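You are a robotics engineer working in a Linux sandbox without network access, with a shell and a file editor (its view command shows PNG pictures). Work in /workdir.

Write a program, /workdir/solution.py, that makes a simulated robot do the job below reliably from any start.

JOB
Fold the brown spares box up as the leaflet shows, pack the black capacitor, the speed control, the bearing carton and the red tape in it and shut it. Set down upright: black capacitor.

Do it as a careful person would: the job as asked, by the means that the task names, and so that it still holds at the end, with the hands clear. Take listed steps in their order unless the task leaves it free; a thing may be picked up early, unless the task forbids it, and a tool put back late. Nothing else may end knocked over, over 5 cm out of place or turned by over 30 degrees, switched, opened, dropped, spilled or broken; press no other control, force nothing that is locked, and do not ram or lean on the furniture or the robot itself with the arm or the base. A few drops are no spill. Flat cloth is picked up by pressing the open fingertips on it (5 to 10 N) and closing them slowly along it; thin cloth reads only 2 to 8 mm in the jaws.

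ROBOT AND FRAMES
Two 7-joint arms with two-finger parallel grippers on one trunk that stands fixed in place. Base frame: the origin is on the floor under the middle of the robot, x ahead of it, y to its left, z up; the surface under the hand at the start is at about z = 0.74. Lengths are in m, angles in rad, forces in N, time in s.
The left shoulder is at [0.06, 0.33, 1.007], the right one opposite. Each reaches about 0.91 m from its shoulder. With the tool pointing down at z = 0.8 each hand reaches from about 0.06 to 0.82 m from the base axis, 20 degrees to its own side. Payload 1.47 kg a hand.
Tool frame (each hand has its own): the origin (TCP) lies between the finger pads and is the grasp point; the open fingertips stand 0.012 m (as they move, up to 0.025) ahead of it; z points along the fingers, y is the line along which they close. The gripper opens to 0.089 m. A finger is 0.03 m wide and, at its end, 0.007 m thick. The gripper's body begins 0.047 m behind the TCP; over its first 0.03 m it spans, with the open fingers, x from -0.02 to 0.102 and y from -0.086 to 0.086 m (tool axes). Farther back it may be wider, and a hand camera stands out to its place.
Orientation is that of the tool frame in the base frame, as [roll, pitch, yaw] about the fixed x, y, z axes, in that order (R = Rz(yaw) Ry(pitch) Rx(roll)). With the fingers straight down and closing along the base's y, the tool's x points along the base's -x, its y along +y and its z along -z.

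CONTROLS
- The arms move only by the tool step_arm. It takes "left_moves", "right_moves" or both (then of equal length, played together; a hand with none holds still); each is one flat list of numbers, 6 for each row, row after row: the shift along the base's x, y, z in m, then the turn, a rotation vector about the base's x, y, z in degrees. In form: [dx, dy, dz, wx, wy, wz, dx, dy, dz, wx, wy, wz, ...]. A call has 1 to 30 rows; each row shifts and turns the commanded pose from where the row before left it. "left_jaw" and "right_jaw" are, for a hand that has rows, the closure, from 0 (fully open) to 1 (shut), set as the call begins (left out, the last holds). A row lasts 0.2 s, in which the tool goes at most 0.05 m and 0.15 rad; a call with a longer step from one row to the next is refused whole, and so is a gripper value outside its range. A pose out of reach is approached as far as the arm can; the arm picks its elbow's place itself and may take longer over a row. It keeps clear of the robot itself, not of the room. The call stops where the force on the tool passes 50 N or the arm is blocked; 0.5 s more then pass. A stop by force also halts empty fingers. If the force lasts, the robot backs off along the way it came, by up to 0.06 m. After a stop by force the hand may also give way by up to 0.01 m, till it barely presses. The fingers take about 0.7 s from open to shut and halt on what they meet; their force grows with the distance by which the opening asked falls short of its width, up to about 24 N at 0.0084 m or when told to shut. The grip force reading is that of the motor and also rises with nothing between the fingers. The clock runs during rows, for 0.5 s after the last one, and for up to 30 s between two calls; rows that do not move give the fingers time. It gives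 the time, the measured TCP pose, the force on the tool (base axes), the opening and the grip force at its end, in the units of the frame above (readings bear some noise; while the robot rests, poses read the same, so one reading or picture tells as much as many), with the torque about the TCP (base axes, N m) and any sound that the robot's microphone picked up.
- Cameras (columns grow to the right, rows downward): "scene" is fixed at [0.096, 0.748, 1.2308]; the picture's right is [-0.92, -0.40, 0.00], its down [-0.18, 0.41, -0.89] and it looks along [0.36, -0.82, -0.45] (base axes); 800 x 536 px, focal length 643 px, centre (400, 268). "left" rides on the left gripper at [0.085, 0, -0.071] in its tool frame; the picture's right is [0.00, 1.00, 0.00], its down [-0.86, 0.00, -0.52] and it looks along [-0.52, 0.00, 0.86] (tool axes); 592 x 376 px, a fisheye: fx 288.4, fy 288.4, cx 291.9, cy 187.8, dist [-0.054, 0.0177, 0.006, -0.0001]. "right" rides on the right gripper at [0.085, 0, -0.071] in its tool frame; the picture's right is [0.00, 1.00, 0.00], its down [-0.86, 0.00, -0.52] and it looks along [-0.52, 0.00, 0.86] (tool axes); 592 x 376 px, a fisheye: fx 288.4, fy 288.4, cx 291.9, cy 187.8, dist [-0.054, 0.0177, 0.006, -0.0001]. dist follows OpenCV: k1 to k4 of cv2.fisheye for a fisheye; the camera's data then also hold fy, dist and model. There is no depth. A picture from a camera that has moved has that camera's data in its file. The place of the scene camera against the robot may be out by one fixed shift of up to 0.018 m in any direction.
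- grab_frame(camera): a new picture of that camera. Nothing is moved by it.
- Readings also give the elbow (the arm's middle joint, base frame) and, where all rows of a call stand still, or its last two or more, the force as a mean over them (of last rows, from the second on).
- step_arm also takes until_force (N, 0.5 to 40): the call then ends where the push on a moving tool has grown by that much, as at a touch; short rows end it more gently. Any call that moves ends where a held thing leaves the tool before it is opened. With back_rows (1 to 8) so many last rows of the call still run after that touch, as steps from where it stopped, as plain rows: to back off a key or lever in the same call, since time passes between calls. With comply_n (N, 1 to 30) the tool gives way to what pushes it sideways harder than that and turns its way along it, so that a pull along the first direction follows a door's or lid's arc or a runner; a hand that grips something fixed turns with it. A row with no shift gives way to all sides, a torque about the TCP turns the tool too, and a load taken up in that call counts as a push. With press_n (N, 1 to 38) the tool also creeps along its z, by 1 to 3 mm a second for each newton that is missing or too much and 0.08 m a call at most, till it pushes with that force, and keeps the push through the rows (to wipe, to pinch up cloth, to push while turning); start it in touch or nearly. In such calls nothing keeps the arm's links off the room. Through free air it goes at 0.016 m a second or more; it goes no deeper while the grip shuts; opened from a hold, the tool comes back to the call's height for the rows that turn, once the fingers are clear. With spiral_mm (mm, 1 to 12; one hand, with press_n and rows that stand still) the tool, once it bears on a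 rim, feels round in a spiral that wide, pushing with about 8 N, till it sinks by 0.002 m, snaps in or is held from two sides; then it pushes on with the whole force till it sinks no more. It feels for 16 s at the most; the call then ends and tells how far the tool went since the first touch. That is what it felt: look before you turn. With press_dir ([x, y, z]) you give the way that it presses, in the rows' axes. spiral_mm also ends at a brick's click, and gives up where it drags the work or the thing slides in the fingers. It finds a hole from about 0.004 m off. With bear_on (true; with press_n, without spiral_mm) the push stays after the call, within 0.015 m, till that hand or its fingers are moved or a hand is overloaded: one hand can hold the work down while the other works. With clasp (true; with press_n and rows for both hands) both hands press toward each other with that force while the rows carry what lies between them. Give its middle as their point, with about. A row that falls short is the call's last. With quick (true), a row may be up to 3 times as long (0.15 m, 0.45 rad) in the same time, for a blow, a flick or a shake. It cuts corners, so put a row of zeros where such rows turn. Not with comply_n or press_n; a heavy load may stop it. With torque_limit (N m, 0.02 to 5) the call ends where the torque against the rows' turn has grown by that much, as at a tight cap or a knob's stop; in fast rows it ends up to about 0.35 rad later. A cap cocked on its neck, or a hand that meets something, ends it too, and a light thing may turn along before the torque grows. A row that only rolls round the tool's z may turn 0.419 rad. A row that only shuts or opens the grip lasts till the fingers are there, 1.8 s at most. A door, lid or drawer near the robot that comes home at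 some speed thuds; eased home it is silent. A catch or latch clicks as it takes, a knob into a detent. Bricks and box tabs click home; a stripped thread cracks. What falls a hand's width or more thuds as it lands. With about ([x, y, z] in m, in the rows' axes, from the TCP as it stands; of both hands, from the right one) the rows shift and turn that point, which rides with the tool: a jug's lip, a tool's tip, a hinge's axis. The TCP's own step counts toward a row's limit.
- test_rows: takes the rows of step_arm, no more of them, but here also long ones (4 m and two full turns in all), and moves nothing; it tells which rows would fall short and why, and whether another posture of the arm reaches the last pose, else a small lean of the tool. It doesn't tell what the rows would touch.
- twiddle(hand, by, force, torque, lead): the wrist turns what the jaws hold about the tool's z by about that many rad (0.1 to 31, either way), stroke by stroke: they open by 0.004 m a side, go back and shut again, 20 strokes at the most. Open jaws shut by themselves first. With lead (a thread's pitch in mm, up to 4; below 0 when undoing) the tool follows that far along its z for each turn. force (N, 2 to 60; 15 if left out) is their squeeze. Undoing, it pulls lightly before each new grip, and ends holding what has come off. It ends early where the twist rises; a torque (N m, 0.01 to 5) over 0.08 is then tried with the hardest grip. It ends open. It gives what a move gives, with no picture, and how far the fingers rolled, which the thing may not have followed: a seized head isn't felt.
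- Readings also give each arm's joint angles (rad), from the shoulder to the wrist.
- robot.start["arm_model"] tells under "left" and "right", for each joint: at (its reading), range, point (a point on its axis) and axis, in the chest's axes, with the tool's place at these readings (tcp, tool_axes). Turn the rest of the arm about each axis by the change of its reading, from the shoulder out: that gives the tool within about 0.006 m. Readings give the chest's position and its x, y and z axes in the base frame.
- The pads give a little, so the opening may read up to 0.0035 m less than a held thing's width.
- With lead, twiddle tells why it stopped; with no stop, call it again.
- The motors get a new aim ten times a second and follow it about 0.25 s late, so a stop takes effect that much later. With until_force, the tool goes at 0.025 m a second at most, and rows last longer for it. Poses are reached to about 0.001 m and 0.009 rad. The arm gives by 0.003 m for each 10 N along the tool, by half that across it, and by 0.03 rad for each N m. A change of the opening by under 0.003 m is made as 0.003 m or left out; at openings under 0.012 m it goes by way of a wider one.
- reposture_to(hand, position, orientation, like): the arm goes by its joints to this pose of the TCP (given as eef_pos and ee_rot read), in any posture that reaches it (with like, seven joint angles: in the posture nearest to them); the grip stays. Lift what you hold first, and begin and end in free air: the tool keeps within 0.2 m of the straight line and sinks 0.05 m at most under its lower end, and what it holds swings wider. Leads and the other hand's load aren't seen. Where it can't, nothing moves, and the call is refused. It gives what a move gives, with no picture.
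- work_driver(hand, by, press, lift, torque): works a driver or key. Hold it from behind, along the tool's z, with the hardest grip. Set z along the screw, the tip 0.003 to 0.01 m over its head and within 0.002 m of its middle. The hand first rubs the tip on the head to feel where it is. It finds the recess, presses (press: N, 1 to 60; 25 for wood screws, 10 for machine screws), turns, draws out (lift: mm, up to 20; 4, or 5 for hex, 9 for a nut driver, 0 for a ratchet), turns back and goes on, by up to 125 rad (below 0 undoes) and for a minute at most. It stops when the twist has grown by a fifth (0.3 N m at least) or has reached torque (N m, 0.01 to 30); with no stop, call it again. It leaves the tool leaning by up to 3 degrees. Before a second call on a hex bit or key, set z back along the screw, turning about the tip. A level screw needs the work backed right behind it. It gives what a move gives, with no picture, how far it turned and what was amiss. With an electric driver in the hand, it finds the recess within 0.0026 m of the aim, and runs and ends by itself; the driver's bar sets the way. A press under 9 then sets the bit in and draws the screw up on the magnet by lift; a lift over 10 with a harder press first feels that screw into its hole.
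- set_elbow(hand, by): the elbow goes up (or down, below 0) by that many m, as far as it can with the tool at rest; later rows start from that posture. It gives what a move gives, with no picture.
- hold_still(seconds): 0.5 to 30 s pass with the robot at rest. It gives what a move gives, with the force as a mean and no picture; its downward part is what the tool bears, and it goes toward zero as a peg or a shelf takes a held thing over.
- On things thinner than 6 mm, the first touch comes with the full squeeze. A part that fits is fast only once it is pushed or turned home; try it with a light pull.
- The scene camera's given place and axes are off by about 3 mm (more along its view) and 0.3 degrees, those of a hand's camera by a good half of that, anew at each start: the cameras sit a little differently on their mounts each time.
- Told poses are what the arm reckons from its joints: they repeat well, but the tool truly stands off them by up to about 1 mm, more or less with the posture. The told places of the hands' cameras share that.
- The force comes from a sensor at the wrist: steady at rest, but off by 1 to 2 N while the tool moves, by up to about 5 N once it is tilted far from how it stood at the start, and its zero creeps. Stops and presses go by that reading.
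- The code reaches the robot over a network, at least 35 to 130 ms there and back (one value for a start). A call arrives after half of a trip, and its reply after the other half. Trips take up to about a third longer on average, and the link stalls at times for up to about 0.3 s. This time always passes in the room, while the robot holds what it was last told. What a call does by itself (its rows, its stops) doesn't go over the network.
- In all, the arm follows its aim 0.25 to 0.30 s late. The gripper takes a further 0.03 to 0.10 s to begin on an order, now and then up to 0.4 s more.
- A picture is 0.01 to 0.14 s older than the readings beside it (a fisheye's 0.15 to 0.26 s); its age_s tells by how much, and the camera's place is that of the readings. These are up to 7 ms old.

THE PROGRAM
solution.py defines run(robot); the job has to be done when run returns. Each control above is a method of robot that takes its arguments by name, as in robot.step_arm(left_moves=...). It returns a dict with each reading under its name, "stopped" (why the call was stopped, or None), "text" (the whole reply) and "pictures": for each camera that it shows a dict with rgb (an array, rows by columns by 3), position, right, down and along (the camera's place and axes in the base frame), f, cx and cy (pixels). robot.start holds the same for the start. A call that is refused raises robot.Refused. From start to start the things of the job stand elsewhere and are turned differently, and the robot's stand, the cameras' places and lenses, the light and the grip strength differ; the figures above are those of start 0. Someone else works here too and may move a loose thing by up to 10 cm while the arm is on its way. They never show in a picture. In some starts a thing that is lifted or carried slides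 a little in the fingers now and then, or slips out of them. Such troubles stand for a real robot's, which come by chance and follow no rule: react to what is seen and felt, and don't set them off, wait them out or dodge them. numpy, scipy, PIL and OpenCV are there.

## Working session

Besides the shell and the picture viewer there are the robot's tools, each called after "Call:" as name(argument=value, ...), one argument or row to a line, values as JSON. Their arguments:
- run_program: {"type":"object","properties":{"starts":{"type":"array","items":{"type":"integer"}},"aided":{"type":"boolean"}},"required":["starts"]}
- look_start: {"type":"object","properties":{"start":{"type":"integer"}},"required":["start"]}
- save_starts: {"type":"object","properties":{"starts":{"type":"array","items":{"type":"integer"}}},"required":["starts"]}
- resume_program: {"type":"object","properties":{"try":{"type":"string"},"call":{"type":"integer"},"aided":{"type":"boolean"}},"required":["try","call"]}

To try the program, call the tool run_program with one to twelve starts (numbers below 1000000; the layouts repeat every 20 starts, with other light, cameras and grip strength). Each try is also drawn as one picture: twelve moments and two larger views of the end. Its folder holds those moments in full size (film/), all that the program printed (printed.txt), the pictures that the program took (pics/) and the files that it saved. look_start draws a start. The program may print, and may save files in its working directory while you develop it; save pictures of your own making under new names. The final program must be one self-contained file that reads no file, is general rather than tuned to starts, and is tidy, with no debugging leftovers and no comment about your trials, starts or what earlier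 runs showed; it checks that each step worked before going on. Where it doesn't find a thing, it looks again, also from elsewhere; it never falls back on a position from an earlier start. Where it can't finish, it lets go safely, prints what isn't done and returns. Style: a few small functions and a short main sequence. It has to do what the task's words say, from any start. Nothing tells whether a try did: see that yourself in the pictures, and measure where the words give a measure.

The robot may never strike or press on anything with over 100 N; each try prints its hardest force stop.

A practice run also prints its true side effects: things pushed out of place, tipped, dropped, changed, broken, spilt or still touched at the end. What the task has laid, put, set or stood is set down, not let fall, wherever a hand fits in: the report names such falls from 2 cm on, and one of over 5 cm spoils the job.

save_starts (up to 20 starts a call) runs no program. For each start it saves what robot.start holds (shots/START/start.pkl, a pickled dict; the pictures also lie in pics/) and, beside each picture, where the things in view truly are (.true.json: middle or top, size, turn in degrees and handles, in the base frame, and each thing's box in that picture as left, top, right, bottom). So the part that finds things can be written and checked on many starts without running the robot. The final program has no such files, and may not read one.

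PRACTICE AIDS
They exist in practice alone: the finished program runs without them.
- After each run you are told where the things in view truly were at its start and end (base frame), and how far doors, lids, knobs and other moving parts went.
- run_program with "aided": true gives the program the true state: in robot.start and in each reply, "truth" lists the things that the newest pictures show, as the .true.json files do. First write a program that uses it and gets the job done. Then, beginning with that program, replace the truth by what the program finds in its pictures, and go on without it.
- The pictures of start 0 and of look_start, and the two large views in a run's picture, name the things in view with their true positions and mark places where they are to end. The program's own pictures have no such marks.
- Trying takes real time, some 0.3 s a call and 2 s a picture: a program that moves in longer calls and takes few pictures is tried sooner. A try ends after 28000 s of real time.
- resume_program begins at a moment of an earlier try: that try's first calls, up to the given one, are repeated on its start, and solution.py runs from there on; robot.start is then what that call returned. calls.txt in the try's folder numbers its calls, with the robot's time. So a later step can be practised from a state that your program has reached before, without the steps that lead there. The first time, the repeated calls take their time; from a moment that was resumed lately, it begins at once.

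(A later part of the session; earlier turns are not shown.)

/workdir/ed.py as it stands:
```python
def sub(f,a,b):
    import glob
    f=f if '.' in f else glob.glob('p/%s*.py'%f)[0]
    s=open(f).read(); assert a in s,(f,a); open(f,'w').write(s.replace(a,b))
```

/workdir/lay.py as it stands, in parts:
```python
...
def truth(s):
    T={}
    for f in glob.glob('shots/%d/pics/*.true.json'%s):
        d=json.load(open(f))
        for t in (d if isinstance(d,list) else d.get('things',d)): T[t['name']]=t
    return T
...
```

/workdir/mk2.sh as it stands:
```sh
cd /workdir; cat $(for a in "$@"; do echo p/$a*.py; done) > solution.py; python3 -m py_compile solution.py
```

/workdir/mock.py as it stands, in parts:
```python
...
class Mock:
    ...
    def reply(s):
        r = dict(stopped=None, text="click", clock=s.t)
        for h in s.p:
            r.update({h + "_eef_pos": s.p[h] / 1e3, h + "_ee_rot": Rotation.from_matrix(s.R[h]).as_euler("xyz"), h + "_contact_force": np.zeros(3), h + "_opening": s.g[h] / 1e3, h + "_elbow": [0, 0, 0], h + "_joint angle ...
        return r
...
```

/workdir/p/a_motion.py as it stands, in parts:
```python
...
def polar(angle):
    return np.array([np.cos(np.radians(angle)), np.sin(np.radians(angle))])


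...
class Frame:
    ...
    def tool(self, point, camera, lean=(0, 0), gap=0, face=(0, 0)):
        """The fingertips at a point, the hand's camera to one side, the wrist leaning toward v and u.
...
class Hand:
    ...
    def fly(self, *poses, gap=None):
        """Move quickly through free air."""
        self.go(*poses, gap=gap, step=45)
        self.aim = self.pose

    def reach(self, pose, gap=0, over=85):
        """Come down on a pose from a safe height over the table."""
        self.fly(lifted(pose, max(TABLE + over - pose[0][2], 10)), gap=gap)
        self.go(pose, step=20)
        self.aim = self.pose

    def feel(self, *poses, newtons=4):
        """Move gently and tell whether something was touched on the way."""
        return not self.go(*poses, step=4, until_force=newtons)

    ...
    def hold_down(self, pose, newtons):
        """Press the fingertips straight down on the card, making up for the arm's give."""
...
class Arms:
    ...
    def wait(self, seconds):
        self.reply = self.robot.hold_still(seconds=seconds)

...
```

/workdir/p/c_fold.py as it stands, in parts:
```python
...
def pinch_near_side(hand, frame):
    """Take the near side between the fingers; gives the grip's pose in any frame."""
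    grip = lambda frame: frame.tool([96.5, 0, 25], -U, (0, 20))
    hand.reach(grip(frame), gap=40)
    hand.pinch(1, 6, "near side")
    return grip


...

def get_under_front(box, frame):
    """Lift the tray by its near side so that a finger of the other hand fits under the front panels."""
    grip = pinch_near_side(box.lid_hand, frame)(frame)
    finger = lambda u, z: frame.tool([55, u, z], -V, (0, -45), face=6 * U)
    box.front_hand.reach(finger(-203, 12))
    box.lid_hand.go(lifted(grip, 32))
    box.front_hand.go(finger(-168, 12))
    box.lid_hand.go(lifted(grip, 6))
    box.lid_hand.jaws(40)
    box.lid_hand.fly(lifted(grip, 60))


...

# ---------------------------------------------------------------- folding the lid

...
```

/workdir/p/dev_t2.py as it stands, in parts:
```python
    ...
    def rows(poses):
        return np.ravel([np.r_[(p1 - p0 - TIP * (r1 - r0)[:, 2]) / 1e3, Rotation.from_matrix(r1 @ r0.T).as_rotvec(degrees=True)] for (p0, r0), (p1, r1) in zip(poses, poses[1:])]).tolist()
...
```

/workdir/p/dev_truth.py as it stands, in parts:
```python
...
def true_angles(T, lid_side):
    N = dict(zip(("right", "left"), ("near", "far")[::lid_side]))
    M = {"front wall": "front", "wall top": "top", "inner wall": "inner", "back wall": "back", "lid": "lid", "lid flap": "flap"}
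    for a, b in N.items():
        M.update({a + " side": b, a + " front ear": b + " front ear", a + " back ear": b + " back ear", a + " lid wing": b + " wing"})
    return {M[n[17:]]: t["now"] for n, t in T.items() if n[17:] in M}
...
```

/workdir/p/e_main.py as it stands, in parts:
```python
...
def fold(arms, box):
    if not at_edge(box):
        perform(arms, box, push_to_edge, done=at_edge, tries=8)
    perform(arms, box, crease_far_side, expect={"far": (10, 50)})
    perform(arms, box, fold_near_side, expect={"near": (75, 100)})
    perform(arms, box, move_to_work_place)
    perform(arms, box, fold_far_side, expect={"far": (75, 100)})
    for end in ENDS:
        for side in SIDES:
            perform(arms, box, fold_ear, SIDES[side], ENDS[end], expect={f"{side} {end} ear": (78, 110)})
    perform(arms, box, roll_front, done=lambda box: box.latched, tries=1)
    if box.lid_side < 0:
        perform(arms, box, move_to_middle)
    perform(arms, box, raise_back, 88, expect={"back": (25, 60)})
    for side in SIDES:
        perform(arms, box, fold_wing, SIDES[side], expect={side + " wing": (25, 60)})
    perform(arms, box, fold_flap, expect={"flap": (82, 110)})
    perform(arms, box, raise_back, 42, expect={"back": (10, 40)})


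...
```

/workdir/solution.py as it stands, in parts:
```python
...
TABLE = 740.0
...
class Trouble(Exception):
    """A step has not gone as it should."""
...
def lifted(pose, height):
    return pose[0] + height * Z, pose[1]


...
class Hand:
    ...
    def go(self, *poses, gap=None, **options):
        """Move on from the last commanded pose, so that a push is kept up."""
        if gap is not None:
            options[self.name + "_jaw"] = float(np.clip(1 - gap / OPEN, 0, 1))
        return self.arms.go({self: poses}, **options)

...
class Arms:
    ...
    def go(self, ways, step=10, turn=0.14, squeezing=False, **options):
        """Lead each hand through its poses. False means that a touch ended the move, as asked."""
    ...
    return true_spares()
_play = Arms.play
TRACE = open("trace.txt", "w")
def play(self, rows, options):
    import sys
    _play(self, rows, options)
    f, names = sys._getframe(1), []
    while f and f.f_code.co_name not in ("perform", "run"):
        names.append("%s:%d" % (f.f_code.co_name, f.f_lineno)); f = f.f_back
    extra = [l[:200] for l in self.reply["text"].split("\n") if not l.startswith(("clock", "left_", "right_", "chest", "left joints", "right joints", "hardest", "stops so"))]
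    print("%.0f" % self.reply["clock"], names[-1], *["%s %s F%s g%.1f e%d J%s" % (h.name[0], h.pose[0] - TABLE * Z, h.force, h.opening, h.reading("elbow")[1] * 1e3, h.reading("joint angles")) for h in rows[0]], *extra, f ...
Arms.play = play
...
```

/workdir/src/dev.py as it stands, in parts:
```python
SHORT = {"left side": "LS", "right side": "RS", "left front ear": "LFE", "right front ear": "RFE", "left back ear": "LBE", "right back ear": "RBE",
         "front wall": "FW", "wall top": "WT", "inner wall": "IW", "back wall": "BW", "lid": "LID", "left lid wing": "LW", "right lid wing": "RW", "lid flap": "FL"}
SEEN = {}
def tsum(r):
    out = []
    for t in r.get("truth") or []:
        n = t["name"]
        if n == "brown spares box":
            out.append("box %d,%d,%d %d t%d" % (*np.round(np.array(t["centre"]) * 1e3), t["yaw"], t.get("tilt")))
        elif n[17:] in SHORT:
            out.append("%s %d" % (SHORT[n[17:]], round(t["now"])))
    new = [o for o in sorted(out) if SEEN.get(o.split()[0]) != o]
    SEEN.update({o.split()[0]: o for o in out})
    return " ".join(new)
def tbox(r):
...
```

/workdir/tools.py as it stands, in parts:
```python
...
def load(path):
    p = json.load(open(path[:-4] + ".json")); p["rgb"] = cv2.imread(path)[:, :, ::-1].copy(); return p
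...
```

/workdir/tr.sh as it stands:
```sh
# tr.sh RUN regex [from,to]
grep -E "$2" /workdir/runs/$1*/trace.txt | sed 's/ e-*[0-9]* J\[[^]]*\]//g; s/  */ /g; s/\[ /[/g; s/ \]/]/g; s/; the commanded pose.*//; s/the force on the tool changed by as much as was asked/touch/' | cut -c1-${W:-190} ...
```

```bash
cd /workdir; cat mock.py mall.sh; cat kin.py
```

```text
"""Offline reach and hand-to-hand clearance check of the planned poses."""
import sys, numpy as np, lay
from scipy.spatial.transform import Rotation
src = "".join(open("p/%s.py" % n).read() for n in ("a_motion", "b_model", "c_fold", "d_pack", "e_main"))
S = {}; exec(compile(src, "sol", "exec"), S)
SH = {"left": np.array([60, 330, 1007.]), "right": np.array([60, -330, 1007.])}
import kin
def track(h, q, p1, R1):
    lo, hi = kin.M[h]["range"].T
    for it in range(12):
        p, R, J, P = kin.fk(h, q); e = kin.err(p, R, p1 / 1e3, R1)
        if it and np.abs(e).max() < 2e-3: break
        w = np.array([1, 1, 1, .3, .3, .3]); J = J * w[:, None]; e = e * w
        Ji = J.T @ np.linalg.inv(J @ J.T + 1e-5 * np.eye(6)); dq = Ji @ e
        if it == 0:
            g = .3 * (np.maximum(lo + .5 - q, 0) - np.maximum(q - hi + .5, 0)) - .003 * (q - (lo + hi) / 2); dq += g - Ji @ (J @ g)
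        q = np.clip(q + dq * min(1, .08 / np.abs(dq).max()), lo, hi)
    return q, np.linalg.norm(e[:3]) * 1e3
def balls(h, q, g):
    p, R, J, P = kin.fk(h, q); p = p * 1e3; P = P * 1e3; W, E = P[4], P[3]; d = np.linalg.norm(W - SH[h])
    L = [((0, s * (g / 2 + 3), 12), 13) for s in (-1, 1)] + [((0, s * (g / 2 + 8), -15), 16) for s in (-1, 1)] + [((0, s * (g / 2 + 22), -50), 20) for s in (-1, 1)]
    L += [((0, 0, -68), 21), ((85, 0, -75), 20), ((60, 0, -100), 12), ((0, 0, -115), 42), ((0, 0, -160), 46), ((0, 0, -205), 46), ((0, 0, -247), 48)]
    B = [(p + R @ c, r) for c, r in L]
    K = W - J[3:, 4] * 250
    B += [(W + t * (K - W), 46) for t in np.linspace(0, 1, 6)] + [((K + E) / 2, 50)] + [(E + t * (SH[h] - E), 52) for t in np.linspace(0, 1, 6)] + [(SH[h] - [0, 0, z], 64) for z in (0, 70, 140, 210)]
    return np.array([b[0] for b in B]), np.array([b[1] for b in B]), d, E
class Mock:
    class Refused(Exception): pass
    def __init__(s, n):
        st = kin.pickle.load(open("shots/%d/start.pkl" % (n % 20), "rb"))
        s.q = {h: np.array(st[h + "_joint angles"]) for h in SH}
        s.p = {h: kin.fk(h, s.q[h])[0] * 1e3 for h in SH}; s.R = {h: Rotation.from_matrix(kin.fk(h, s.q[h])[1]).as_matrix() for h in SH}
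        s.g = {h: 88.8 for h in s.p}; s.t = 0; s.bad = {}
    def reply(s):
        r = dict(stopped=None, text="click", clock=s.t)
        for h in s.p:
            r.update({h + "_eef_pos": s.p[h] / 1e3, h + "_ee_rot": Rotation.from_matrix(s.R[h]).as_euler("xyz"), h + "_contact_force": np.zeros(3), h + "_opening": s.g[h] / 1e3, h + "_elbow": [0, 0, 0], h + "_joint angles": s.q[h]})
        return r
    def hold_still(s, seconds): s.t += seconds + .5; return s.reply()
    def reposture_to(s, hand, position, orientation, like):
        q = np.array(like, float); s.p[hand] = np.array(position) * 1e3; s.R[hand] = Rotation.from_euler("xyz", orientation).as_matrix()
        for _ in range(4): q, _e = track(hand, q, s.p[hand], s.R[hand])
        if s.t > 15: s.note(hand[0] + "repost", np.abs(q - s.q[hand]).max() * 100)
        s.q[hand] = q; s.t += 3
        return s.reply()
    def note(s, kind, v):
        f = sys._getframe(2)
        while f.f_back.f_code.co_name not in ("perform", "run", "<module>", "attempt"): f = f.f_back
        k = (f.f_code.co_name, kind)
        if v > s.bad.get(k, (-1e9,))[0]: s.bad[k] = (v, f.f_lineno)
    def step_arm(s, **k):
        M = {h: np.reshape(k[h + "_moves"], (-1, 6)) for h in s.p if h + "_moves" in k}
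        for h in M:
            if h + "_jaw" in k: s.g[h] = 88.8 * (1 - k[h + "_jaw"])
        B = {h: balls(h, s.q[h], s.g[h]) for h in s.p}
        for i in range(len(next(iter(M.values())))):
            for h, m in M.items():
                assert np.linalg.norm(m[i, :3]) <= .05 and np.radians(np.linalg.norm(m[i, 3:])) <= .15, m[i]
                s.p[h] = s.p[h] + m[i, :3] * 1e3; s.R[h] = Rotation.from_rotvec(m[i, 3:], degrees=True).as_matrix() @ s.R[h]
                s.q[h], short = track(h, s.q[h], s.p[h], s.R[h]); q = s.q[h]
                B[h] = balls(h, q, s.g[h])
                if short > 3: s.note(h[0] + "SHORT", short)
                if B[h][2] > 635: s.note(h[0] + "far", B[h][2])
                if q[5] < .25: s.note(h[0] + "J6", -q[5] * 100)
                lim = np.minimum(q - kin.M[h]["range"][:, 0], kin.M[h]["range"][:, 1] - q)
                if lim.min() < .15: s.note(h[0] + "lim%d" % (lim.argmin() + 1), -lim.min() * 100)
                if h == "right" and B[h][3][1] < -410: s.note("elbowy", -B[h][3][1])
            D = np.linalg.norm(B["left"][0][:, None] - B["right"][0], axis=2) - B["left"][1][:, None] - B["right"][1]
            if D.min() < 30: s.note("gap", -D.min())
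            s.t += .2
        s.t += .5
        return s.reply()
def trial(n):
    T = lay.truth(n); b = T["brown spares box"]
    P = {k: np.r_[np.array(T[k]["centre"][:2]) * 1e3, 752, T[k]["yaw"]] for k in S["SPARES"]}
    board = lay.rect(T["spares board"]) if "spares board" in T else np.array([p[:2] for p in P.values()]) + (0, 60)
    m = Mock(n); arms = S["Arms"](m)
    S["Hand"].pinch = lambda self, a, b, w: self.jaws((a + b) / 2)
    S["Hand"].hold_down = lambda self, pose, n: self.reach(pose)
    def fs(arms, box, name):
        return P
    S["find_spares"] = fs; S["look_closely"] = lambda *a: P
    box = S["Box"](arms, [*np.array(b["centre"][:2]) * 1e3, b["yaw"] + 90], lay.EDGE[n], board)
    def look():
        arms.withdraw([arms.left, arms.right], *box.place[:2])
    def perform(arms, box, step, *a, expect={}, **k):
        step(arms, box, *a)
        nm = step.__name__
        if nm == "push_to_edge": box.place = np.array([box.edge + 143.5 - box.wanted_overhang, box.place[1], -90 * box.lid_side])
        if nm == "move_to_work_place": box.place[:2] = box.work_place
        if nm == "move_to_middle": box.place[:] = max(box.edge + 108, 460), max(box.board[:, 1].max() + 195, 155), 14 - 90 * box.lid_side
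        box.angles.update({k: np.mean(v) for k, v in expect.items()})
        box.angles.update({"raise_back": {"back": a[0] * .42 if a and nm == "raise_back" else 0}, "fold_flap": {"back": 5}, "crease_lid": {"back": 47, "lid": 26}, "tuck_wings": {"lid": 63}}.get(nm, {}))
        look()
    S["perform"] = perform
    for h in (arms.left, arms.right): h.straighten(h.view(500, 120))
    look()
    S["fold"](arms, box)
    for k in S["SPARES"]: perform(arms, box, S["pack"], k)
    S["shut"](arms, box)
    print(n, np.round(box.work_place), "%ds" % m.t, "; ".join("%s:%d %s %d" % (k[0][-9:], v[1], k[1], -v[0] if k[1] == "gap" or k[1][1] in "Jl" and k[1] != "elbowy" else v[0]) for k, v in m.bad.items()))
if __name__ == "__main__":
  for n in map(int, sys.argv[1:]) if sys.argv[1:] else range(20): trial(n)
cd /workdir; export OMP_NUM_THREADS=1 OPENBLAS_NUM_THREADS=1
(python3 mock.py ${1:-0 1 2 3 4 5 6 7 8 9} > /tmp/a.txt &  python3 mock.py ${2:-10 11 12 13 14 15 16 17 18 19} > /tmp/b.txt; wait); cat /tmp/a.txt /tmp/b.txt | sed 's/look:[0-9]* /L /g' | cut -c1-360
import numpy as np, pickle
from scipy.spatial.transform import Rotation
S0 = pickle.load(open('shots/0/start.pkl','rb'))
def rod(a, t):
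    K = np.array([[0,-a[2],a[1]],[a[2],0,-a[0]],[-a[1],a[0],0]]); return np.eye(3) + np.sin(t)*K + (1-np.cos(t))*K@K
M = {h: {k: np.array(v, float) for k, v in S0['arm_model'][h].items()} for h in ('left','right')}
def fk(h, q):
    m = M[h]; R = np.eye(3); t = np.zeros(3); P = []; A = []
    for i in range(7):
        a = m['axis'][i]/np.linalg.norm(m['axis'][i]); p = m['point'][i]
        P.append(R@p+t); A.append(R@a)
        r = rod(a, q[i]-m['at'][i]); t = t + R@(p - r@p); R = R@r
    o = np.array([0,0,1.0071])
    tcp = R@m['tcp']+t; P = np.array(P); A = np.array(A)
    J = np.r_[np.cross(A, tcp-P).T, A.T]
    return tcp+o, R@m['tool_axes'].T, J, P+o
def err(p0,R0,p1,R1):
    D = R1@R0.T
    return np.r_[p1-p0, .5*np.array([D[2,1]-D[1,2], D[0,2]-D[2,0], D[1,0]-D[0,1]])]
if __name__ == '__main__':
    np.set_printoptions(suppress=True, precision=2, linewidth=200)
    L = pickle.load(open('runs/043_start6/ik.pkl','rb'))
    for (a,q0,e0),(b,q1,e1) in zip(L,L[1:]):
        p,R,J,P = fk('right',(q0+q1)/2)
        n = np.linalg.svd(J)[2][-1]; n *= np.sign(n[0])
        print(q1, '|dq| %.2f null %.3f'%(np.linalg.norm(q1-q0), n@(q1-q0)), n, e1)
```

View /workdir/runs/046_start14/film/11_304s.png

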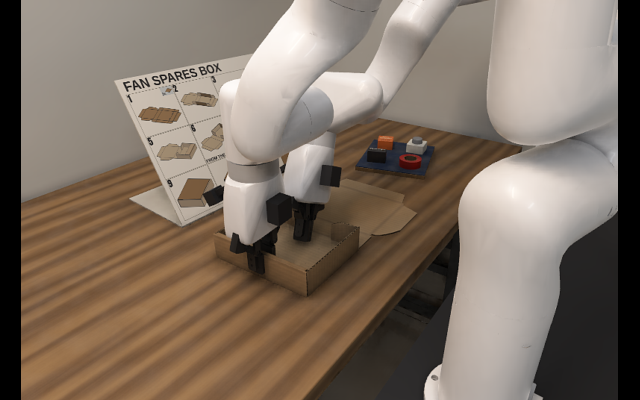

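```bash
cd /workdir; cat lay.py; python3 - <<'E'
import lay,numpy as np
for n in range(20):
    T=lay.truth(n)
    print(n,[ (k,np.round(np.array(T[k]['centre'][:2])*1e3).astype(int).tolist()) for k in T if not k.startswith('brown') and k not in('black capacitor','speed control','red tape','bearing carton')])
E
python3 -c "
import pickle;s=pickle.load(open('/workdir/shots/14/start.pkl','rb'));print(s.keys());print({k:v for k,v in s['pictures']['left'].items() if k!='rgb'})"
```

```text
import json,glob,numpy as np
EDGE=[285,340,430,378,450,335,450,400,280,325,385,385,385,335,230,290,270,390,385,280]
def truth(s):
    T={}
    for f in glob.glob('shots/%d/pics/*.true.json'%s):
        d=json.load(open(f))
        for t in (d if isinstance(d,list) else d.get('things',d)): T[t['name']]=t
    return T
def rect(t):
    c=np.array(t['centre'][:2])*1e3; a=np.radians(t['yaw']); R=np.array([[np.cos(a),-np.sin(a)],[np.sin(a),np.cos(a)]])
    return c+np.array([[1,1],[1,-1],[-1,-1],[-1,1]])*np.array(t['size'][:2])*500@R.T
if __name__=='__main__':
  for s in range(20):
    T=truth(s); b=T['brown spares box']
    it=[T[n] for n in ('black capacitor','speed control','bearing carton','red tape') if n in T]
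    P=np.array([t['centre'][:2] for t in it])*1e3
    print(s,EDGE[s],'box',np.round(np.array(b['centre'])*1e3),(b['yaw']+90+180)%360-180,'items',P.mean(0).round(),'maxy',P[:,1].max(),'far',np.hypot(*(P-[60,-330]).T).max().round(), 'board',rect(T['spares board']).round().tolist() if 'spares board' in T else None, [t['foot_top_z'][0] for t in it][:1], b['size'])
0 [('spares board', [478, -303])]
1 [('spares board', [605, -256])]
2 [('spares board', [588, -293])]
3 []
4 [('spares board', [635, -149])]
5 [('spares board', [636, -329])]
6 [('spares board', [626, -336])]
7 [('spares board', [641, -213])]
8 []
9 [('spares board', [463, -252])]
10 [('spares board', [577, -203])]
11 [('spares board', [679, -280])]
12 [('spares board', [490, -247])]
13 [('spares board', [619, -247])]
14 [('spares board', [479, -288]), ('box leaflet', [726, 54])]
15 [('spares board', [435, -283])]
16 [('spares board', [420, -250])]
17 [('spares board', [587, -238])]
18 [('spares board', [580, -246])]
19 [('spares board', [462, -301])]
dict_keys(['stopped', 'text', 'clock', 'left_eef_pos', 'left_ee_rot', 'left_contact_force', 'left_ft_torque', 'left_opening', 'left_finger_force', 'left_joint angles', 'left_elbow', 'right_eef_pos', 'right_ee_rot', 'right_contact_force', 'right_ft_torque', 'right_opening', 'right_finger_force', 'right_joint angles', 'right_elbow', 'chest position', 'chest axes', 'pictures', 'arm_model'])
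{'position': array([0.3583, 0.1306, 1.1087]), 'right': array([-8.e-04,  1.e+00,  8.e-04]), 'down': array([8.558e-01, 2.000e-04, 5.172e-01]), 'along': array([ 0.5172,  0.0011, -0.8558]), 'f': 288.4, 'cx': 291.9, 'cy': 187.8, 'fy': 288.4, 'dist': array([-0.054 ,  0.0177,  0.006 , -0.0001]), 'model': 'fisheye', 'age_s': 0.218}
```

```bash
cd /workdir; python3 - <<'E'
from ed import sub
sub('dev_truth','''*extra, file=TRACE, flush=True)''','''*extra, tsum(self.reply), file=TRACE, flush=True)''')
sub('dev_truth','''_play = Arms.play''','''SHORT = {"left side": "LS", "right side": "RS", "left front ear": "LFE", "right front ear": "RFE", "left back ear": "LBE", "right back ear": "RBE",
         "front wall": "FW", "wall top": "WT", "inner wall": "IW", "back wall": "BW", "lid": "LID", "left lid wing": "LW", "right lid wing": "RW", "lid flap": "FL"}
SEEN = {}
def tsum(r):
    out = []
    for t in r.get("truth") or []:
        n = t["name"]
        if n == "brown spares box": k, v = "box", np.array([*np.array(t["centre"]) * 1e3 - TABLE * Z, t["yaw"], t.get("tilt") or 0])
        elif n[17:] in SHORT: k, v = SHORT[n[17:]], np.array([t["now"]])
        else: continue
        if k not in SEEN or np.abs(SEEN[k] - v).max() > 1.2:
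            SEEN[k] = v; out.append(k + ",".join("%.0f" % x for x in v))
    return " ".join(sorted(out))
_play = Arms.play''')
open('p/dev_r.py','w').write('''
FROM = "roll_front", 0
_perform, _survey, COUNT = perform, survey, [0]
def perform(arms, box, step, *a, **k):
    if COUNT[0] <= FROM[1] and step.__name__ == FROM[0]: COUNT[0] += 1
    if COUNT[0] > FROM[1]:
        if step.__name__ == UNTIL: raise Trouble("until")
        _perform(arms, box, step, *a, **k)
def survey(arms):
    arms.go({h: [lifted(h.aim, max(TABLE + 130 - h.aim[0][2], 0))] for h in (arms.left, arms.right)}, step=30)
    box = _survey(arms)
    box.edge = min(box.place[0] - 102, 450) if box.place[0] > 465 else 300
    return box
UNTIL = "none"
''')
open('rs.sh','w').write('''# rs.sh FROM_STEP NTH UNTIL_STEP : build a resuming program
cd /workdir; sed -i "s/^FROM = .*/FROM = \\"$1\\", ${2:-0}/; s/^UNTIL = .*/UNTIL = \\"${3:-none}\\"/" p/dev_r.py; sh mk2.sh a_ b_model c_ d_ e_ dev_truth dev_r
''')
E
sh rs.sh roll_front 0 raise_back; tail -5 solution.py; sed -n 110,120p runs/046_start14/calls.txt | cut -c1-150
```

```text
    arms.go({h: [lifted(h.aim, max(TABLE + 130 - h.aim[0][2], 0))] for h in (arms.left, arms.right)}, step=30)
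    box = _survey(arms)
    box.edge = min(box.place[0] - 102, 450) if box.place[0] > 465 else 300
    return box
UNTIL = "raise_back"
110 251.1 s step_arm
111 252.4 s step_arm
112 253.8 s step_arm
113 260.4 s step_arm
114 260.5 s grab_frame
115 260.6 s grab_frame
116 264.2 s step_arm
117 265.6 s step_arm
118 266.8 s step_arm
119 268.7 s step_arm
120 270.1 s step_arm
```

Call:
resume_program(
  try="046_start14",
  call=115,
  aided=true,
)

```text
start 14: the program ran to its end; ended at 320 s after 39 calls; force stops 0; side effects: none; picture: runs/047_start14/film.png
truly, at the start (base frame, m): brown spares box middle [0.367, 0.205, 0.741], turned 174.0 degrees; black capacitor middle [0.504, -0.224, 0.768], turned -159.0 degrees; brown spares box inside top [0.367, 0.203, 0.743], turned 174.0 degrees; speed control middle [0.452, -0.348, 0.77], turned -170.0 degrees; bearing carton middle [0.533, -0.325, 0.764], turned -156.0 degrees; red tape middle [0.424, -0.25, 0.761], turned -164.0 degrees; spares board middle [0.479, -0.288, 0.746], turned -164.0 degrees; brown spares box left back ear middle [0.476, 0.088, 0.741], turned to 0.0 degrees (shut 90.0, open 0.0); brown spares box left side middle [0.487, 0.193, 0.741], turned to 0.0 degrees (shut 90.0, open 0.0); brown spares box back wall middle [0.357, 0.1, 0.741], turned to -0.0 degrees (shut 90.0, open 0.0); brown spares box left lid wing middle [0.456, -0.014, 0.741], turned to 0.0 degrees (shut 90.0, open 0.0); brown spares box lid middle [0.347, 0.0, 0.741], turned to 0.0 degrees (shut 90.0, open 0.0); brown spares box left front ear middle [0.498, 0.3, 0.741], turned to -0.0 degrees (shut 90.0, open 0.0); brown spares box lid flap middle [0.337, -0.096, 0.741], turned to 0.0 degrees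 (shut 90.0, open 0.0); brown spares box front wall middle [0.377, 0.31, 0.741], turned to -0.0 degrees (shut 90.0, open 0.0); box leaflet middle [0.726, 0.054, 0.873], turned -89.0 degrees
truly, at the end (base frame, m): brown spares box middle [0.436, 0.211, 0.741], turned -179.0 degrees; black capacitor middle [0.504, -0.224, 0.768], turned -159.0 degrees; brown spares box inside top [0.437, 0.209, 0.743], turned -179.0 degrees; speed control middle [0.452, -0.348, 0.77], turned -170.0 degrees; bearing carton middle [0.533, -0.325, 0.764], turned -156.0 degrees; red tape middle [0.424, -0.25, 0.761], turned -164.0 degrees; brown spares box inner wall middle [0.435, 0.298, 0.791], turned to 60.9 degrees (shut 90.0, open 0.0); brown spares box wall top middle [0.435, 0.322, 0.782], turned to 53.5 degrees (shut 90.0, open 0.0); brown spares box left front ear middle [0.505, 0.291, 0.769], turned to 88.1 degrees (shut 90.0, open 0.0); brown spares box front wall middle [0.435, 0.308, 0.76], turned to 50.7 degrees (shut 90.0, open 0.0); brown spares box left back ear middle [0.51, 0.136, 0.768], turned to 94.8 degrees (shut 90.0, open 0.0); brown spares box lid middle [0.44, 0.005, 0.742], turned to -0.0 degrees (shut 90.0, open 0.0); brown spares box right front ear middle [0.365, 0.289, 0.769], turned to 88.3 degrees (shut 90.0, open 0.0); brown spares box back wall middle [0.438, 0.105, 0.742], turned to 0.0 degrees (shut 90.0, open 0.0); brown spares box left lid wing middle [0.55, 0.003, 0.742], turned to 1.1 degrees (shut 90.0, open 0.0); brown spares box right back ear middle [0.365, 0.133, 0.768], turned to 93.6 degrees (shut 90.0, open 0.0)
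truly, parts that move: brown spares box left back ear turns from 90 (shut) to 0 (open) degrees: 0 at the start, -11.5 to 172 on the way, 94.8 at the end; brown spares box left side turns from 90 (shut) to 0 (open) degrees: 0 at the start, -0.1 to 140 on the way, 88.8 at the end; brown spares box back wall turns from 90 (shut) to 0 (open) degrees: -0 at the start, -0.3 to 14.5 on the way, 0 at the end; brown spares box left lid wing turns from 90 (shut) to 0 (open) degrees: 0 at the start, 0 to 1.4 on the way, 1.1 at the end; brown spares box lid turns from 90 (shut) to 0 (open) degrees: 0 at the start, -0.2 to 0.1 on the way, -0 at the end; brown spares box left front ear turns from 90 (shut) to 0 (open) degrees: -0 at the start, -11.5 to 172 on the way, 88.1 at the end; brown spares box lid flap turns from 90 (shut) to 0 (open) degrees: 0 at the start, 0 to 0 on the way, -0 at the end; brown spares box front wall turns from 90 (shut) to 0 (open) degrees: -0 at the start, -0 to 89.5 on the way, 50.7 at the end
J [ 0.1 -0.3 -0.2  2.3 -0.   1.  -0.1] [ 0.5  0.1  0.3  1.8 -0.2  1.1  0.8]
264 first 438,217,-88 nfe94 nbe94 ffe94 fbe95
edge 270 work [450. 230.]
320 oll_front 436,211,-89 front51 top54 inner61 nfe88 ffe88
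FAIL Trouble('could not roll front') perform:831 perform:687
```

```bash
cd /workdir; sh tr.sh 047 'roll_front'; grep -n "" solution.py | sed -n 453,473p | cut -c1-100
```

```text
269 roll_front:453 r [341.6 214.5 84.5] F[0.8 -0.2 0.3] g40.1 LS83 RS84
270 roll_front:453 r [341. 215.1 25.9] F[0.8 0.7 0.3] g40.1 
271 roll_front:453 r [341.6 214.2 25.5] F[0.4 -0.1 0.4] g2.9 RS90
274 roll_front:453 l [375.8 422.3 85.7] F[0.1 0. 0.5] g0.0 
275 roll_front:453 l [375.9 422.6 7.] F[0.3 0.6 0.7] g0.0 
276 roll_front:453 r [341.3 213.8 56.7] F[0.6 -0.1 0.1] g2.9 RS82 box437,217,19,-178,8
278 roll_front:453 l [377.3 389. 8.1] F[0.3 2.2 0.] g0.0 FW4 IW2 WT2
279 roll_front:453 r [342. 213.3 31.3] F[1. -0.5 1.1] g2.9 FW11 IW5 RS88 WT6 box439,217,5,-178,2
280 roll_front:453 r [340.7 213.7 30.2] F[0.6 0.1 0.2] g40.1 BW2 FW2 IW2 RS84 WT2 box439,213,11,-178,5
281 roll_front:453 r [341.2 213.1 85.] F[0.6 0.2 -0.1] g40.1 
284 roll_front:454 r [438.8 172.4 84.] F[-0.1 -0.4 0.1] g0.0 box439,211,10,-178,5
286 roll_front:454 r [439.1 172.8 16.1] F[0.3 -0.2 0.6] g0.0 
288 roll_front:454 r [439.2 172.7 5.] F[0.5 1.3 14.4] g0.0 BW0 FW11 IW5 WT6 box439,211,1,-178,0
289 roll_front:454 r [439.1 172.6 4.8] F[0.5 1.1 19.7] g0.0 
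294 roll_front:455 l [433.7 304.4 84.4] F[-1.2 2. 1.] g0.0 FW84
298 roll_front:456 l [438.4 266.3 44.3] F[-5.3 -1.6 20.5] g0.0 FW89 IW14 LFE99 LS92 RFE98 RS92 WT93
304 roll_front:459 l [436. 273.1 55.1] F[0.1 0.2 2.6] g0.0 FW81 IW10 LFE89 LS87 RFE89 RS87 WT82
305 roll_front:460 l [435.7 284.9 55.9] F[0.5 0.1 3.2] g40.1 FW84 LFE91 RFE91 WT80
307 roll_front:461 l [436.8 282.8 18.] F[0.1 -0.9 4.6] g40.3 FW88 IW46 LFE90 LS90 RFE90 RS90 WT97
308 roll_front:462 l [436.8 285.4 12.6] F[-1.6 -8.3 10.5] g28.1 IW61
310 roll_front:463 l [436.1 293.2 14.5] F[2.9 -12.9 -2.2] g12.7 FW90 IW106 WT70 box438,217,1,-179,0
311 roll_front:467 l [435.3 295.5 13.4] F[0. 0.5 0.8] g29.5 
313 roll_front:468 l [435.8 295.7 66.4] F[0. 0.6 0.1] g29.5 
314 roll_front:469 l [436.9 295.4 66.5] F[-0.1 0.6 0.1] g0.0 
316 roll_front:470 l [437.4 292.7 51.8] F[-9.8 4.3 27.6] g0.0 LS89 RS89
317 roll_front:472 l [436.1 295.3 64.9] F[-0.1 0.5 0.3] g0.0 
453:    get_under_front(box, frame)
454:    box.lid_hand.hold_down(frame.tool([0, 45, 7], -V, (-10, 25)), 22)
455:    hand.go(*[finger(*86 * polar(angle), 45 - angle / 5, v=55 - 0.6 * angle) for angle in (15, 3
456:    hand.go(*[finger(*(39 * polar(angle) + (0, 50)), max(55 - angle / 3, 0)) for angle in range(
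457:            finger(-36, 33, 0), step=7)
458:    arms.wait(4)
459:    hand.go(finger(-32, 53, 0), step=6)
460:    hand.go(finger(-40, 54, 0, 40), gap=40)
461:    hand.go(finger(-42, 30, 0, 40), finger(-42, 15, 0, 40), step=5, squeezing=True)
462:    hand.go(jaws(-73, 6), gap=26, step=6, squeezing=True)
463:    hand.go(jaws(-77, 9), jaws(-82, 13, 8), gap=0, step=2, squeezing=True)
464:    for _ in range(4):
465:        if hand.opening > 13.5:
466:            hand.go(jaws(-76, 10), jaws(-86, 14, 10), step=2, squeezing=True)
467:    hand.go(jaws(-78, 12), gap=30, step=2, squeezing=True)
468:    hand.fly(jaws(-78, 65))
469:    hand.jaws(0)
470:    hand.go(jaws(-75, 56), jaws(-75, 40), step=4)
471:    box.latched = "click" in arms.reply["text"]
472:    hand.go(jaws(-78, 65))
473:
```

```bash
cd /workdir; python3 - <<'E'
from ed import sub
s=open('p/c_fold.py').read()
a=s.index('def get_under_front'); b=s.index('# ---------------------------------------------------------------- folding the lid')
s=s[:a]+'''def crease_front(arms, box):
    """Lift the tray by its near side so that a finger fits under the front panels, and swing them up."""
    frame, hand, helper = box.frame, box.front_hand, box.lid_hand
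    finger = lambda out, z: frame.tool([55, -81.5 - out, z], -V, (0, -45), face=6 * U)
    arc = [finger(*86 * polar(angle)) for angle in (8, 12, 17, 30, 45, 60, 75, 88)]
    grip = pinch_near_side(helper, frame)(frame)
    hand.reach(finger(122, 12))
    helper.go(lifted(grip, 32))
    hand.go(arc[0])
    arms.go({hand: arc[1:3], helper: [grip, lifted(grip, -6)]}, step=8)
    hand.go(*arc[3:], step=8)
    hand.go(*arc[:2:-1], finger(120, 35), step=20)
    helper.go(grip, gap=40)


def roll_front(arms, box):
    """Raise the front wall, roll its inner wall over the ears and squeeze the tabs into the slots."""
    frame, hand, ease = box.frame, box.front_hand, box.ease
    rise = 15 * polar(ease)[1]
    finger = lambda out, z, lean, gap=0: frame.tool(
        [0, -81.5 - out, z + rise], -V, (ease * max(1 - lean / 25, 0), -lean), gap, (gap / 2 + 6) * U)
    jaws = lambda u, z, lean=0: frame.tool([0, u, z + rise], -V, (ease, -lean), 9)
    box.lid_hand.hold_down(frame.tool([0, 40, 7], -V, (-10, 28)), 20)
    hand.reach(finger(120, 30, 41))
    hand.go(*[finger(*88 * polar(angle), 45 - angle / 5) for angle in (20, 35, 50, 65, 78, 90)])
    hand.go(*[finger(*(42 * polar(angle) + (0, 50)), max(55 - angle / 3, 0)) for angle in range(105, 171, 13)],
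            finger(-46, 36, 0), step=7)
    arms.wait(3)
    hand.go(finger(-38, 53, 0), step=6)
    hand.go(finger(-41, 54, 0, 40), gap=40)
    hand.go(finger(-42, 30, 0, 40), finger(-42, 15, 0, 40), step=5, squeezing=True)
    hand.go(jaws(-72, 9), jaws(-73, 6), gap=26, step=3, squeezing=True)
    hand.go(jaws(-77, 6), jaws(-82, 7), gap=0, step=2, squeezing=True)
    for _ in range(6):
        if hand.opening > 10.5:
            hand.go(jaws(-83, 10, 5), jaws(-78, 6), jaws(-83, 6, -2), step=2, turn=0.03, squeezing=True)
    hand.go(jaws(-78, 8), gap=30, step=2, squeezing=True)
    hand.fly(jaws(-78, 65))
    hand.jaws(0)
    hand.go(jaws(-75, 56), jaws(-75, 41), step=4)
    box.latched = "click" in arms.reply["text"]
    hand.go(jaws(-78, 65))


'''+s[b:]
open('p/c_fold.py','w').write(s)
sub('e_','''    perform(arms, box, roll_front,''','''    perform(arms, box, crease_front, expect={"front": (25, 60)})
    perform(arms, box, roll_front,''')
E
sh rs.sh crease_front 0 raise_back; sh mall.sh "0 4 14" "15 6 10"
```

```text
0 [450. 230.] 553s ork_place:397 rJ6 22
4 [552. 272.] 550s fold_ear:428 gap 23; L gap 29; L rfar 638; uck_wings:599 gap 20
14 [450. 230.] 547s h_to_edge:349 lJ6 20; ork_place:397 rJ6 22
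15 [450. 230.] 550s fold_wing:535 llim4 8
6 [552. 169.] 549s fold_wing:534 lSHORT 3; fold_flap:550 lSHORT 3; uck_wings:597 rlim7 13
10 [487. 270.] 552s fold_ear:428 gap 27; pack:668 rJ6 20
```

Call:
resume_program(
  try="046_start14",
  call=115,
  aided=true,
)

```text
start 14: the program ran to its end; ended at 279 s after 17 calls; force stops 1, the hardest at 50 N; side effects: spares box right side is still touched; picture: runs/048_start14/film.png
truly, at the start (base frame, m): brown spares box middle [0.367, 0.205, 0.741], turned 174.0 degrees; black capacitor middle [0.504, -0.224, 0.768], turned -159.0 degrees; brown spares box inside top [0.367, 0.203, 0.743], turned 174.0 degrees; speed control middle [0.452, -0.348, 0.77], turned -170.0 degrees; bearing carton middle [0.533, -0.325, 0.764], turned -156.0 degrees; red tape middle [0.424, -0.25, 0.761], turned -164.0 degrees; spares board middle [0.479, -0.288, 0.746], turned -164.0 degrees; brown spares box left back ear middle [0.476, 0.088, 0.741], turned to 0.0 degrees (shut 90.0, open 0.0); brown spares box left side middle [0.487, 0.193, 0.741], turned to 0.0 degrees (shut 90.0, open 0.0); brown spares box back wall middle [0.357, 0.1, 0.741], turned to -0.0 degrees (shut 90.0, open 0.0); brown spares box left lid wing middle [0.456, -0.014, 0.741], turned to 0.0 degrees (shut 90.0, open 0.0); brown spares box lid middle [0.347, 0.0, 0.741], turned to 0.0 degrees (shut 90.0, open 0.0); brown spares box left front ear middle [0.498, 0.3, 0.741], turned to -0.0 degrees (shut 90.0, open 0.0); brown spares box lid flap middle [0.337, -0.096, 0.741], turned to 0.0 degrees (shut 90.0, open 0.0); brown spares box front wall middle [0.377, 0.31, 0.741], turned to -0.0 degrees (shut 90.0, open 0.0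); box leaflet middle [0.726, 0.054, 0.873], turned -89.0 degrees
truly, at the end (base frame, m): brown spares box middle [0.442, 0.211, 0.742], turned -179.0 degrees; black capacitor middle [0.504, -0.224, 0.768], turned -159.0 degrees; brown spares box inside top [0.442, 0.21, 0.743], turned -179.0 degrees; speed control middle [0.452, -0.348, 0.77], turned -170.0 degrees; bearing carton middle [0.533, -0.325, 0.764], turned -156.0 degrees; red tape middle [0.424, -0.25, 0.761], turned -164.0 degrees; brown spares box right side middle [0.345, 0.21, 0.766], turned to 89.7 degrees (shut 90.0, open 0.0); brown spares box inner wall middle [0.44, 0.371, 0.743], turned to 0.8 degrees (shut 90.0, open 0.0); brown spares box right back ear middle [0.373, 0.134, 0.766], turned to 93.7 degrees (shut 90.0, open 0.0); brown spares box wall top middle [0.441, 0.344, 0.742], turned to 0.6 degrees (shut 90.0, open 0.0); brown spares box right front ear middle [0.374, 0.287, 0.766], turned to 93.7 degrees (shut 90.0, open 0.0); brown spares box front wall middle [0.441, 0.317, 0.742], turned to 0.3 degrees (shut 90.0, open 0.0); brown spares box back wall middle [0.443, 0.105, 0.741], turned to 0.0 degrees (shut 90.0, open 0.0); brown spares box left front ear middle [0.512, 0.288, 0.769], turned to 94.0 degrees (shut 90.0, open 0.0); brown spares box left back ear middle [0.515, 0.136, 0.769], turned to 94.9 degrees (shut 90.0, open 0.0); brown spares box left side middle [0.541, 0.212, 0.765], turned to 83.1 degrees (shut 90.0, open 0.0)
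truly, parts that move: brown spares box left back ear turns from 90 (shut) to 0 (open) degrees: 0 at the start, 0 to 95 on the way, 94.9 at the end; brown spares box left side turns from 90 (shut) to 0 (open) degrees: 0 at the start, 0 to 83.4 on the way, 83.1 at the end; brown spares box back wall turns from 90 (shut) to 0 (open) degrees: -0 at the start, -1.5 to -0 on the way, 0 at the end; brown spares box left lid wing turns from 90 (shut) to 0 (open) degrees: 0 at the start, 0 to 1.2 on the way, 1.2 at the end; brown spares box lid turns from 90 (shut) to 0 (open) degrees: 0 at the start, 0 to 0 on the way, -0 at the end; brown spares box left front ear turns from 90 (shut) to 0 (open) degrees: -0 at the start, -0 to 94.1 on the way, 94 at the end; brown spares box lid flap turns from 90 (shut) to 0 (open) degrees: 0 at the start, 0 to 0 on the way, 0 at the end; brown spares box front wall turns from 90 (shut) to 0 (open) degrees: -0 at the start, -0 to 3.8 on the way, 0.3 at the end
J [ 0.1 -0.3 -0.2  2.3 -0.   1.  -0.1] [ 0.5  0.1  0.3  1.8 -0.2  1.1  0.8]
264 first 438,217,-88 nfe94 nbe94 ffe94 fbe95
edge 270 work [450. 230.]
FAIL Trouble('stopped in row 5 (right hand): the force on the tool passed its limit at 50 N (the readings are from after the stop); the commanded pose is now the measured one') perform:835 perform:686 crease_front:443 go:224
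```

```bash
cd /workdir; sh tr.sh 048 '_front'
```

```text
268 crease_front:439 r [341.2 215. 85.] F[0.5 0.4 0.2] g40.1 LS83 RS84
270 crease_front:439 r [341.6 214.2 24.9] F[0.7 0.1 0.3] g40.1 
271 crease_front:439 r [341.4 213.9 24.5] F[0.6 0.1 0.3] g2.9 RS90
273 crease_front:440 l [376. 423.3 86.] F[-0.4 0.1 0.9] g0.0 
274 crease_front:440 l [376.4 423.6 7.2] F[0.1 0.3 0.7] g0.0 
276 crease_front:441 r [341.1 213.7 56.8] F[0.6 0.1 0.] g3.1 RS83 box442,217,6,-179,2
277 crease_front:442 l [378.6 392.4 9.4] F[1. 8.6 0.1] g0.0 BW-2 FW4 IW4 RS88 WT4 box440,209,7,-180,4
278 crease_front:443 l [378.6 392.2 14.8] F[0.4 0.1 0.5] g0.0 r [345.1 213.2 43.] F[0.3 0. 0.1] g2.9 stopped in row 5 (right hand): the force on the tool passed its limit at 50 N (the readin
```

```bash
cd /workdir
python3 - <<'E'
from ed import sub
sub('c_','''    hand.go(arc[0])
    arms.go({hand: arc[1:3], helper: [grip, lifted(grip, -6)]}, step=8)
    hand.go(*arc[3:], step=8)
    hand.go(*arc[:2:-1], finger(120, 35), step=20)
    helper.go(grip, gap=40)
''','''    if hand.feel(arc[0]):
        raise Trouble("the tray has not come up")
    hand.go(arc[1])
    helper.feel(lifted(grip, -10), newtons=8)
    hand.go(*arc[2:], step=8)
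    hand.go(*arc[:1:-1], finger(120, 35), step=20)
    helper.jaws(40)
''')
sub('c_','(8, 12, 17, 30, 45, 60, 75, 88)','(7.5, 15, 30, 45, 60, 75, 88)')
sub('c_','helper.go(lifted(grip, 32))','helper.go(lifted(grip, 40))')
sub('a_','''    def withdraw(self''','''    def let_go(self):
        """Free the fingers and draw them back the way they point, the hand that worked last first."""
        for hand in sorted((self.left, self.right), key=lambda hand: hand is not self.working):
            point, axes = hand.aim = hand.pose
            if point[2] < TABLE + 225:
                with suppress(Trouble):
                    hand.jaws(hand.opening + 25 * (hand.opening > 1))
                    hand.go((point - 60 * axes[:, 2], axes), squeezing=True)

    def withdraw(self''')
sub('a_','''Hand(self, "right", (60, -330))
''','''Hand(self, "right", (60, -330))
        self.working = self.right
''')
sub('a_','''            hand.aim = hand.pose if cut_short else rows[-1][hand]
''','''            hand.aim, self.working = hand.pose if cut_short else rows[-1][hand], hand
''')
sub('e_','''        step(arms, box, *arguments)
''','''        try:
            step(arms, box, *arguments)
        except Trouble as trouble:
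            print(f"{step.__name__}: {trouble}")
            arms.let_go()
''')
sub('dev_truth','''    box.angles.update({k: np.mean(v) + .123 for k, v in sys._getframe(1).f_locals.get("expect", {}).items()})
''','''    expect = sys._getframe(1).f_locals.get("expect", {})
    if any(k not in true_angles(T, box.lid_side) for k in expect): T.update({t["name"]: t for t in arms.robot.grab_frame(camera="scene")["truth"]})
    box.angles.update({k: np.mean(v) + .123 for k, v in expect.items()})
''')
E
sh rs.sh crease_front 0 raise_back
```

```text
(no output)
```

Call:
resume_program(
  try="046_start14",
  call=115,
  aided=true,
)

```text
start 14: the program ran to its end; ended at 352 s after 52 calls; force stops 0; side effects: none; picture: runs/049_start14/film.png
truly, at the start (base frame, m): brown spares box middle [0.367, 0.205, 0.741], turned 174.0 degrees; black capacitor middle [0.504, -0.224, 0.768], turned -159.0 degrees; brown spares box inside top [0.367, 0.203, 0.743], turned 174.0 degrees; speed control middle [0.452, -0.348, 0.77], turned -170.0 degrees; bearing carton middle [0.533, -0.325, 0.764], turned -156.0 degrees; red tape middle [0.424, -0.25, 0.761], turned -164.0 degrees; spares board middle [0.479, -0.288, 0.746], turned -164.0 degrees; brown spares box left back ear middle [0.476, 0.088, 0.741], turned to 0.0 degrees (shut 90.0, open 0.0); brown spares box left side middle [0.487, 0.193, 0.741], turned to 0.0 degrees (shut 90.0, open 0.0); brown spares box back wall middle [0.357, 0.1, 0.741], turned to -0.0 degrees (shut 90.0, open 0.0); brown spares box left lid wing middle [0.456, -0.014, 0.741], turned to 0.0 degrees (shut 90.0, open 0.0); brown spares box lid middle [0.347, 0.0, 0.741], turned to 0.0 degrees (shut 90.0, open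 0.0); brown spares box left front ear middle [0.498, 0.3, 0.741], turned to -0.0 degrees (shut 90.0, open 0.0); brown spares box lid flap middle [0.337, -0.096, 0.741], turned to 0.0 degrees (shut 90.0, open 0.0); brown spares box front wall middle [0.377, 0.31, 0.741], turned to -0.0 degrees (shut 90.0, open 0.0); box leaflet middle [0.726, 0.054, 0.873], turned -89.0 degrees
truly, at the end (base frame, m): brown spares box middle [0.436, 0.215, 0.741], turned -179.0 degrees; black capacitor middle [0.504, -0.224, 0.768], turned -159.0 degrees; brown spares box inside top [0.436, 0.213, 0.743], turned -179.0 degrees; speed control middle [0.452, -0.348, 0.77], turned -170.0 degrees; bearing carton middle [0.533, -0.325, 0.764], turned -156.0 degrees; red tape middle [0.424, -0.25, 0.761], turned -164.0 degrees; brown spares box inner wall middle [0.434, 0.325, 0.802], turned to 25.4 degrees (shut 90.0, open 0.0); brown spares box wall top middle [0.433, 0.333, 0.777], turned to 43.8 degrees (shut 90.0, open 0.0); brown spares box left front ear middle [0.505, 0.292, 0.769], turned to 94.2 degrees (shut 90.0, open 0.0); brown spares box front wall middle [0.434, 0.314, 0.757], turned to 41.3 degrees (shut 90.0, open 0.0); brown spares box lid middle [0.442, 0.008, 0.742], turned to -0.0 degrees (shut 90.0, open 0.0); brown spares box left back ear middle [0.511, 0.141, 0.768], turned to 94.8 degrees (shut 90.0, open 0.0); brown spares box right front ear middle [0.364, 0.289, 0.769], turned to 93.9 degrees (shut 90.0, open 0.0); brown spares box back wall middle [0.439, 0.109, 0.742], turned to 0.0 degrees (shut 90.0, open 0.0); brown spares box left lid wing middle [0.552, 0.008, 0.742], turned to 1.1 degrees (shut 90.0, open 0.0); brown spares box right back ear middle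 [0.366, 0.136, 0.768], turned to 93.6 degrees (shut 90.0, open 0.0)
truly, parts that move: brown spares box left back ear turns from 90 (shut) to 0 (open) degrees: 0 at the start, 0 to 95 on the way, 94.8 at the end; brown spares box left side turns from 90 (shut) to 0 (open) degrees: 0 at the start, 0 to 90.2 on the way, 83.4 at the end; brown spares box back wall turns from 90 (shut) to 0 (open) degrees: -0 at the start, -0 to 0.4 on the way, 0 at the end; brown spares box left lid wing turns from 90 (shut) to 0 (open) degrees: 0 at the start, 0 to 1.2 on the way, 1.1 at the end; brown spares box lid turns from 90 (shut) to 0 (open) degrees: 0 at the start, -0.1 to 0 on the way, -0 at the end; brown spares box left front ear turns from 90 (shut) to 0 (open) degrees: -0 at the start, -0 to 112.9 on the way, 94.2 at the end; brown spares box lid flap turns from 90 (shut) to 0 (open) degrees: 0 at the start, 0 to 0 on the way, 0 at the end; brown spares box front wall turns from 90 (shut) to 0 (open) degrees: -0 at the start, -0 to 91.7 on the way, 41.3 at the end
J [ 0.1 -0.3 -0.2  2.3 -0.   1.  -0.1] [ 0.5  0.1  0.3  1.8 -0.2  1.1  0.8]
264 first 438,217,-88 nfe94 nbe94 ffe94 fbe95
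edge 270 work [450. 230.]
294 ase_front 439,217,-89 front39
352 oll_front 436,215,-88 top44 inner25
FAIL Trouble('could not roll front') perform:853 perform:706
```

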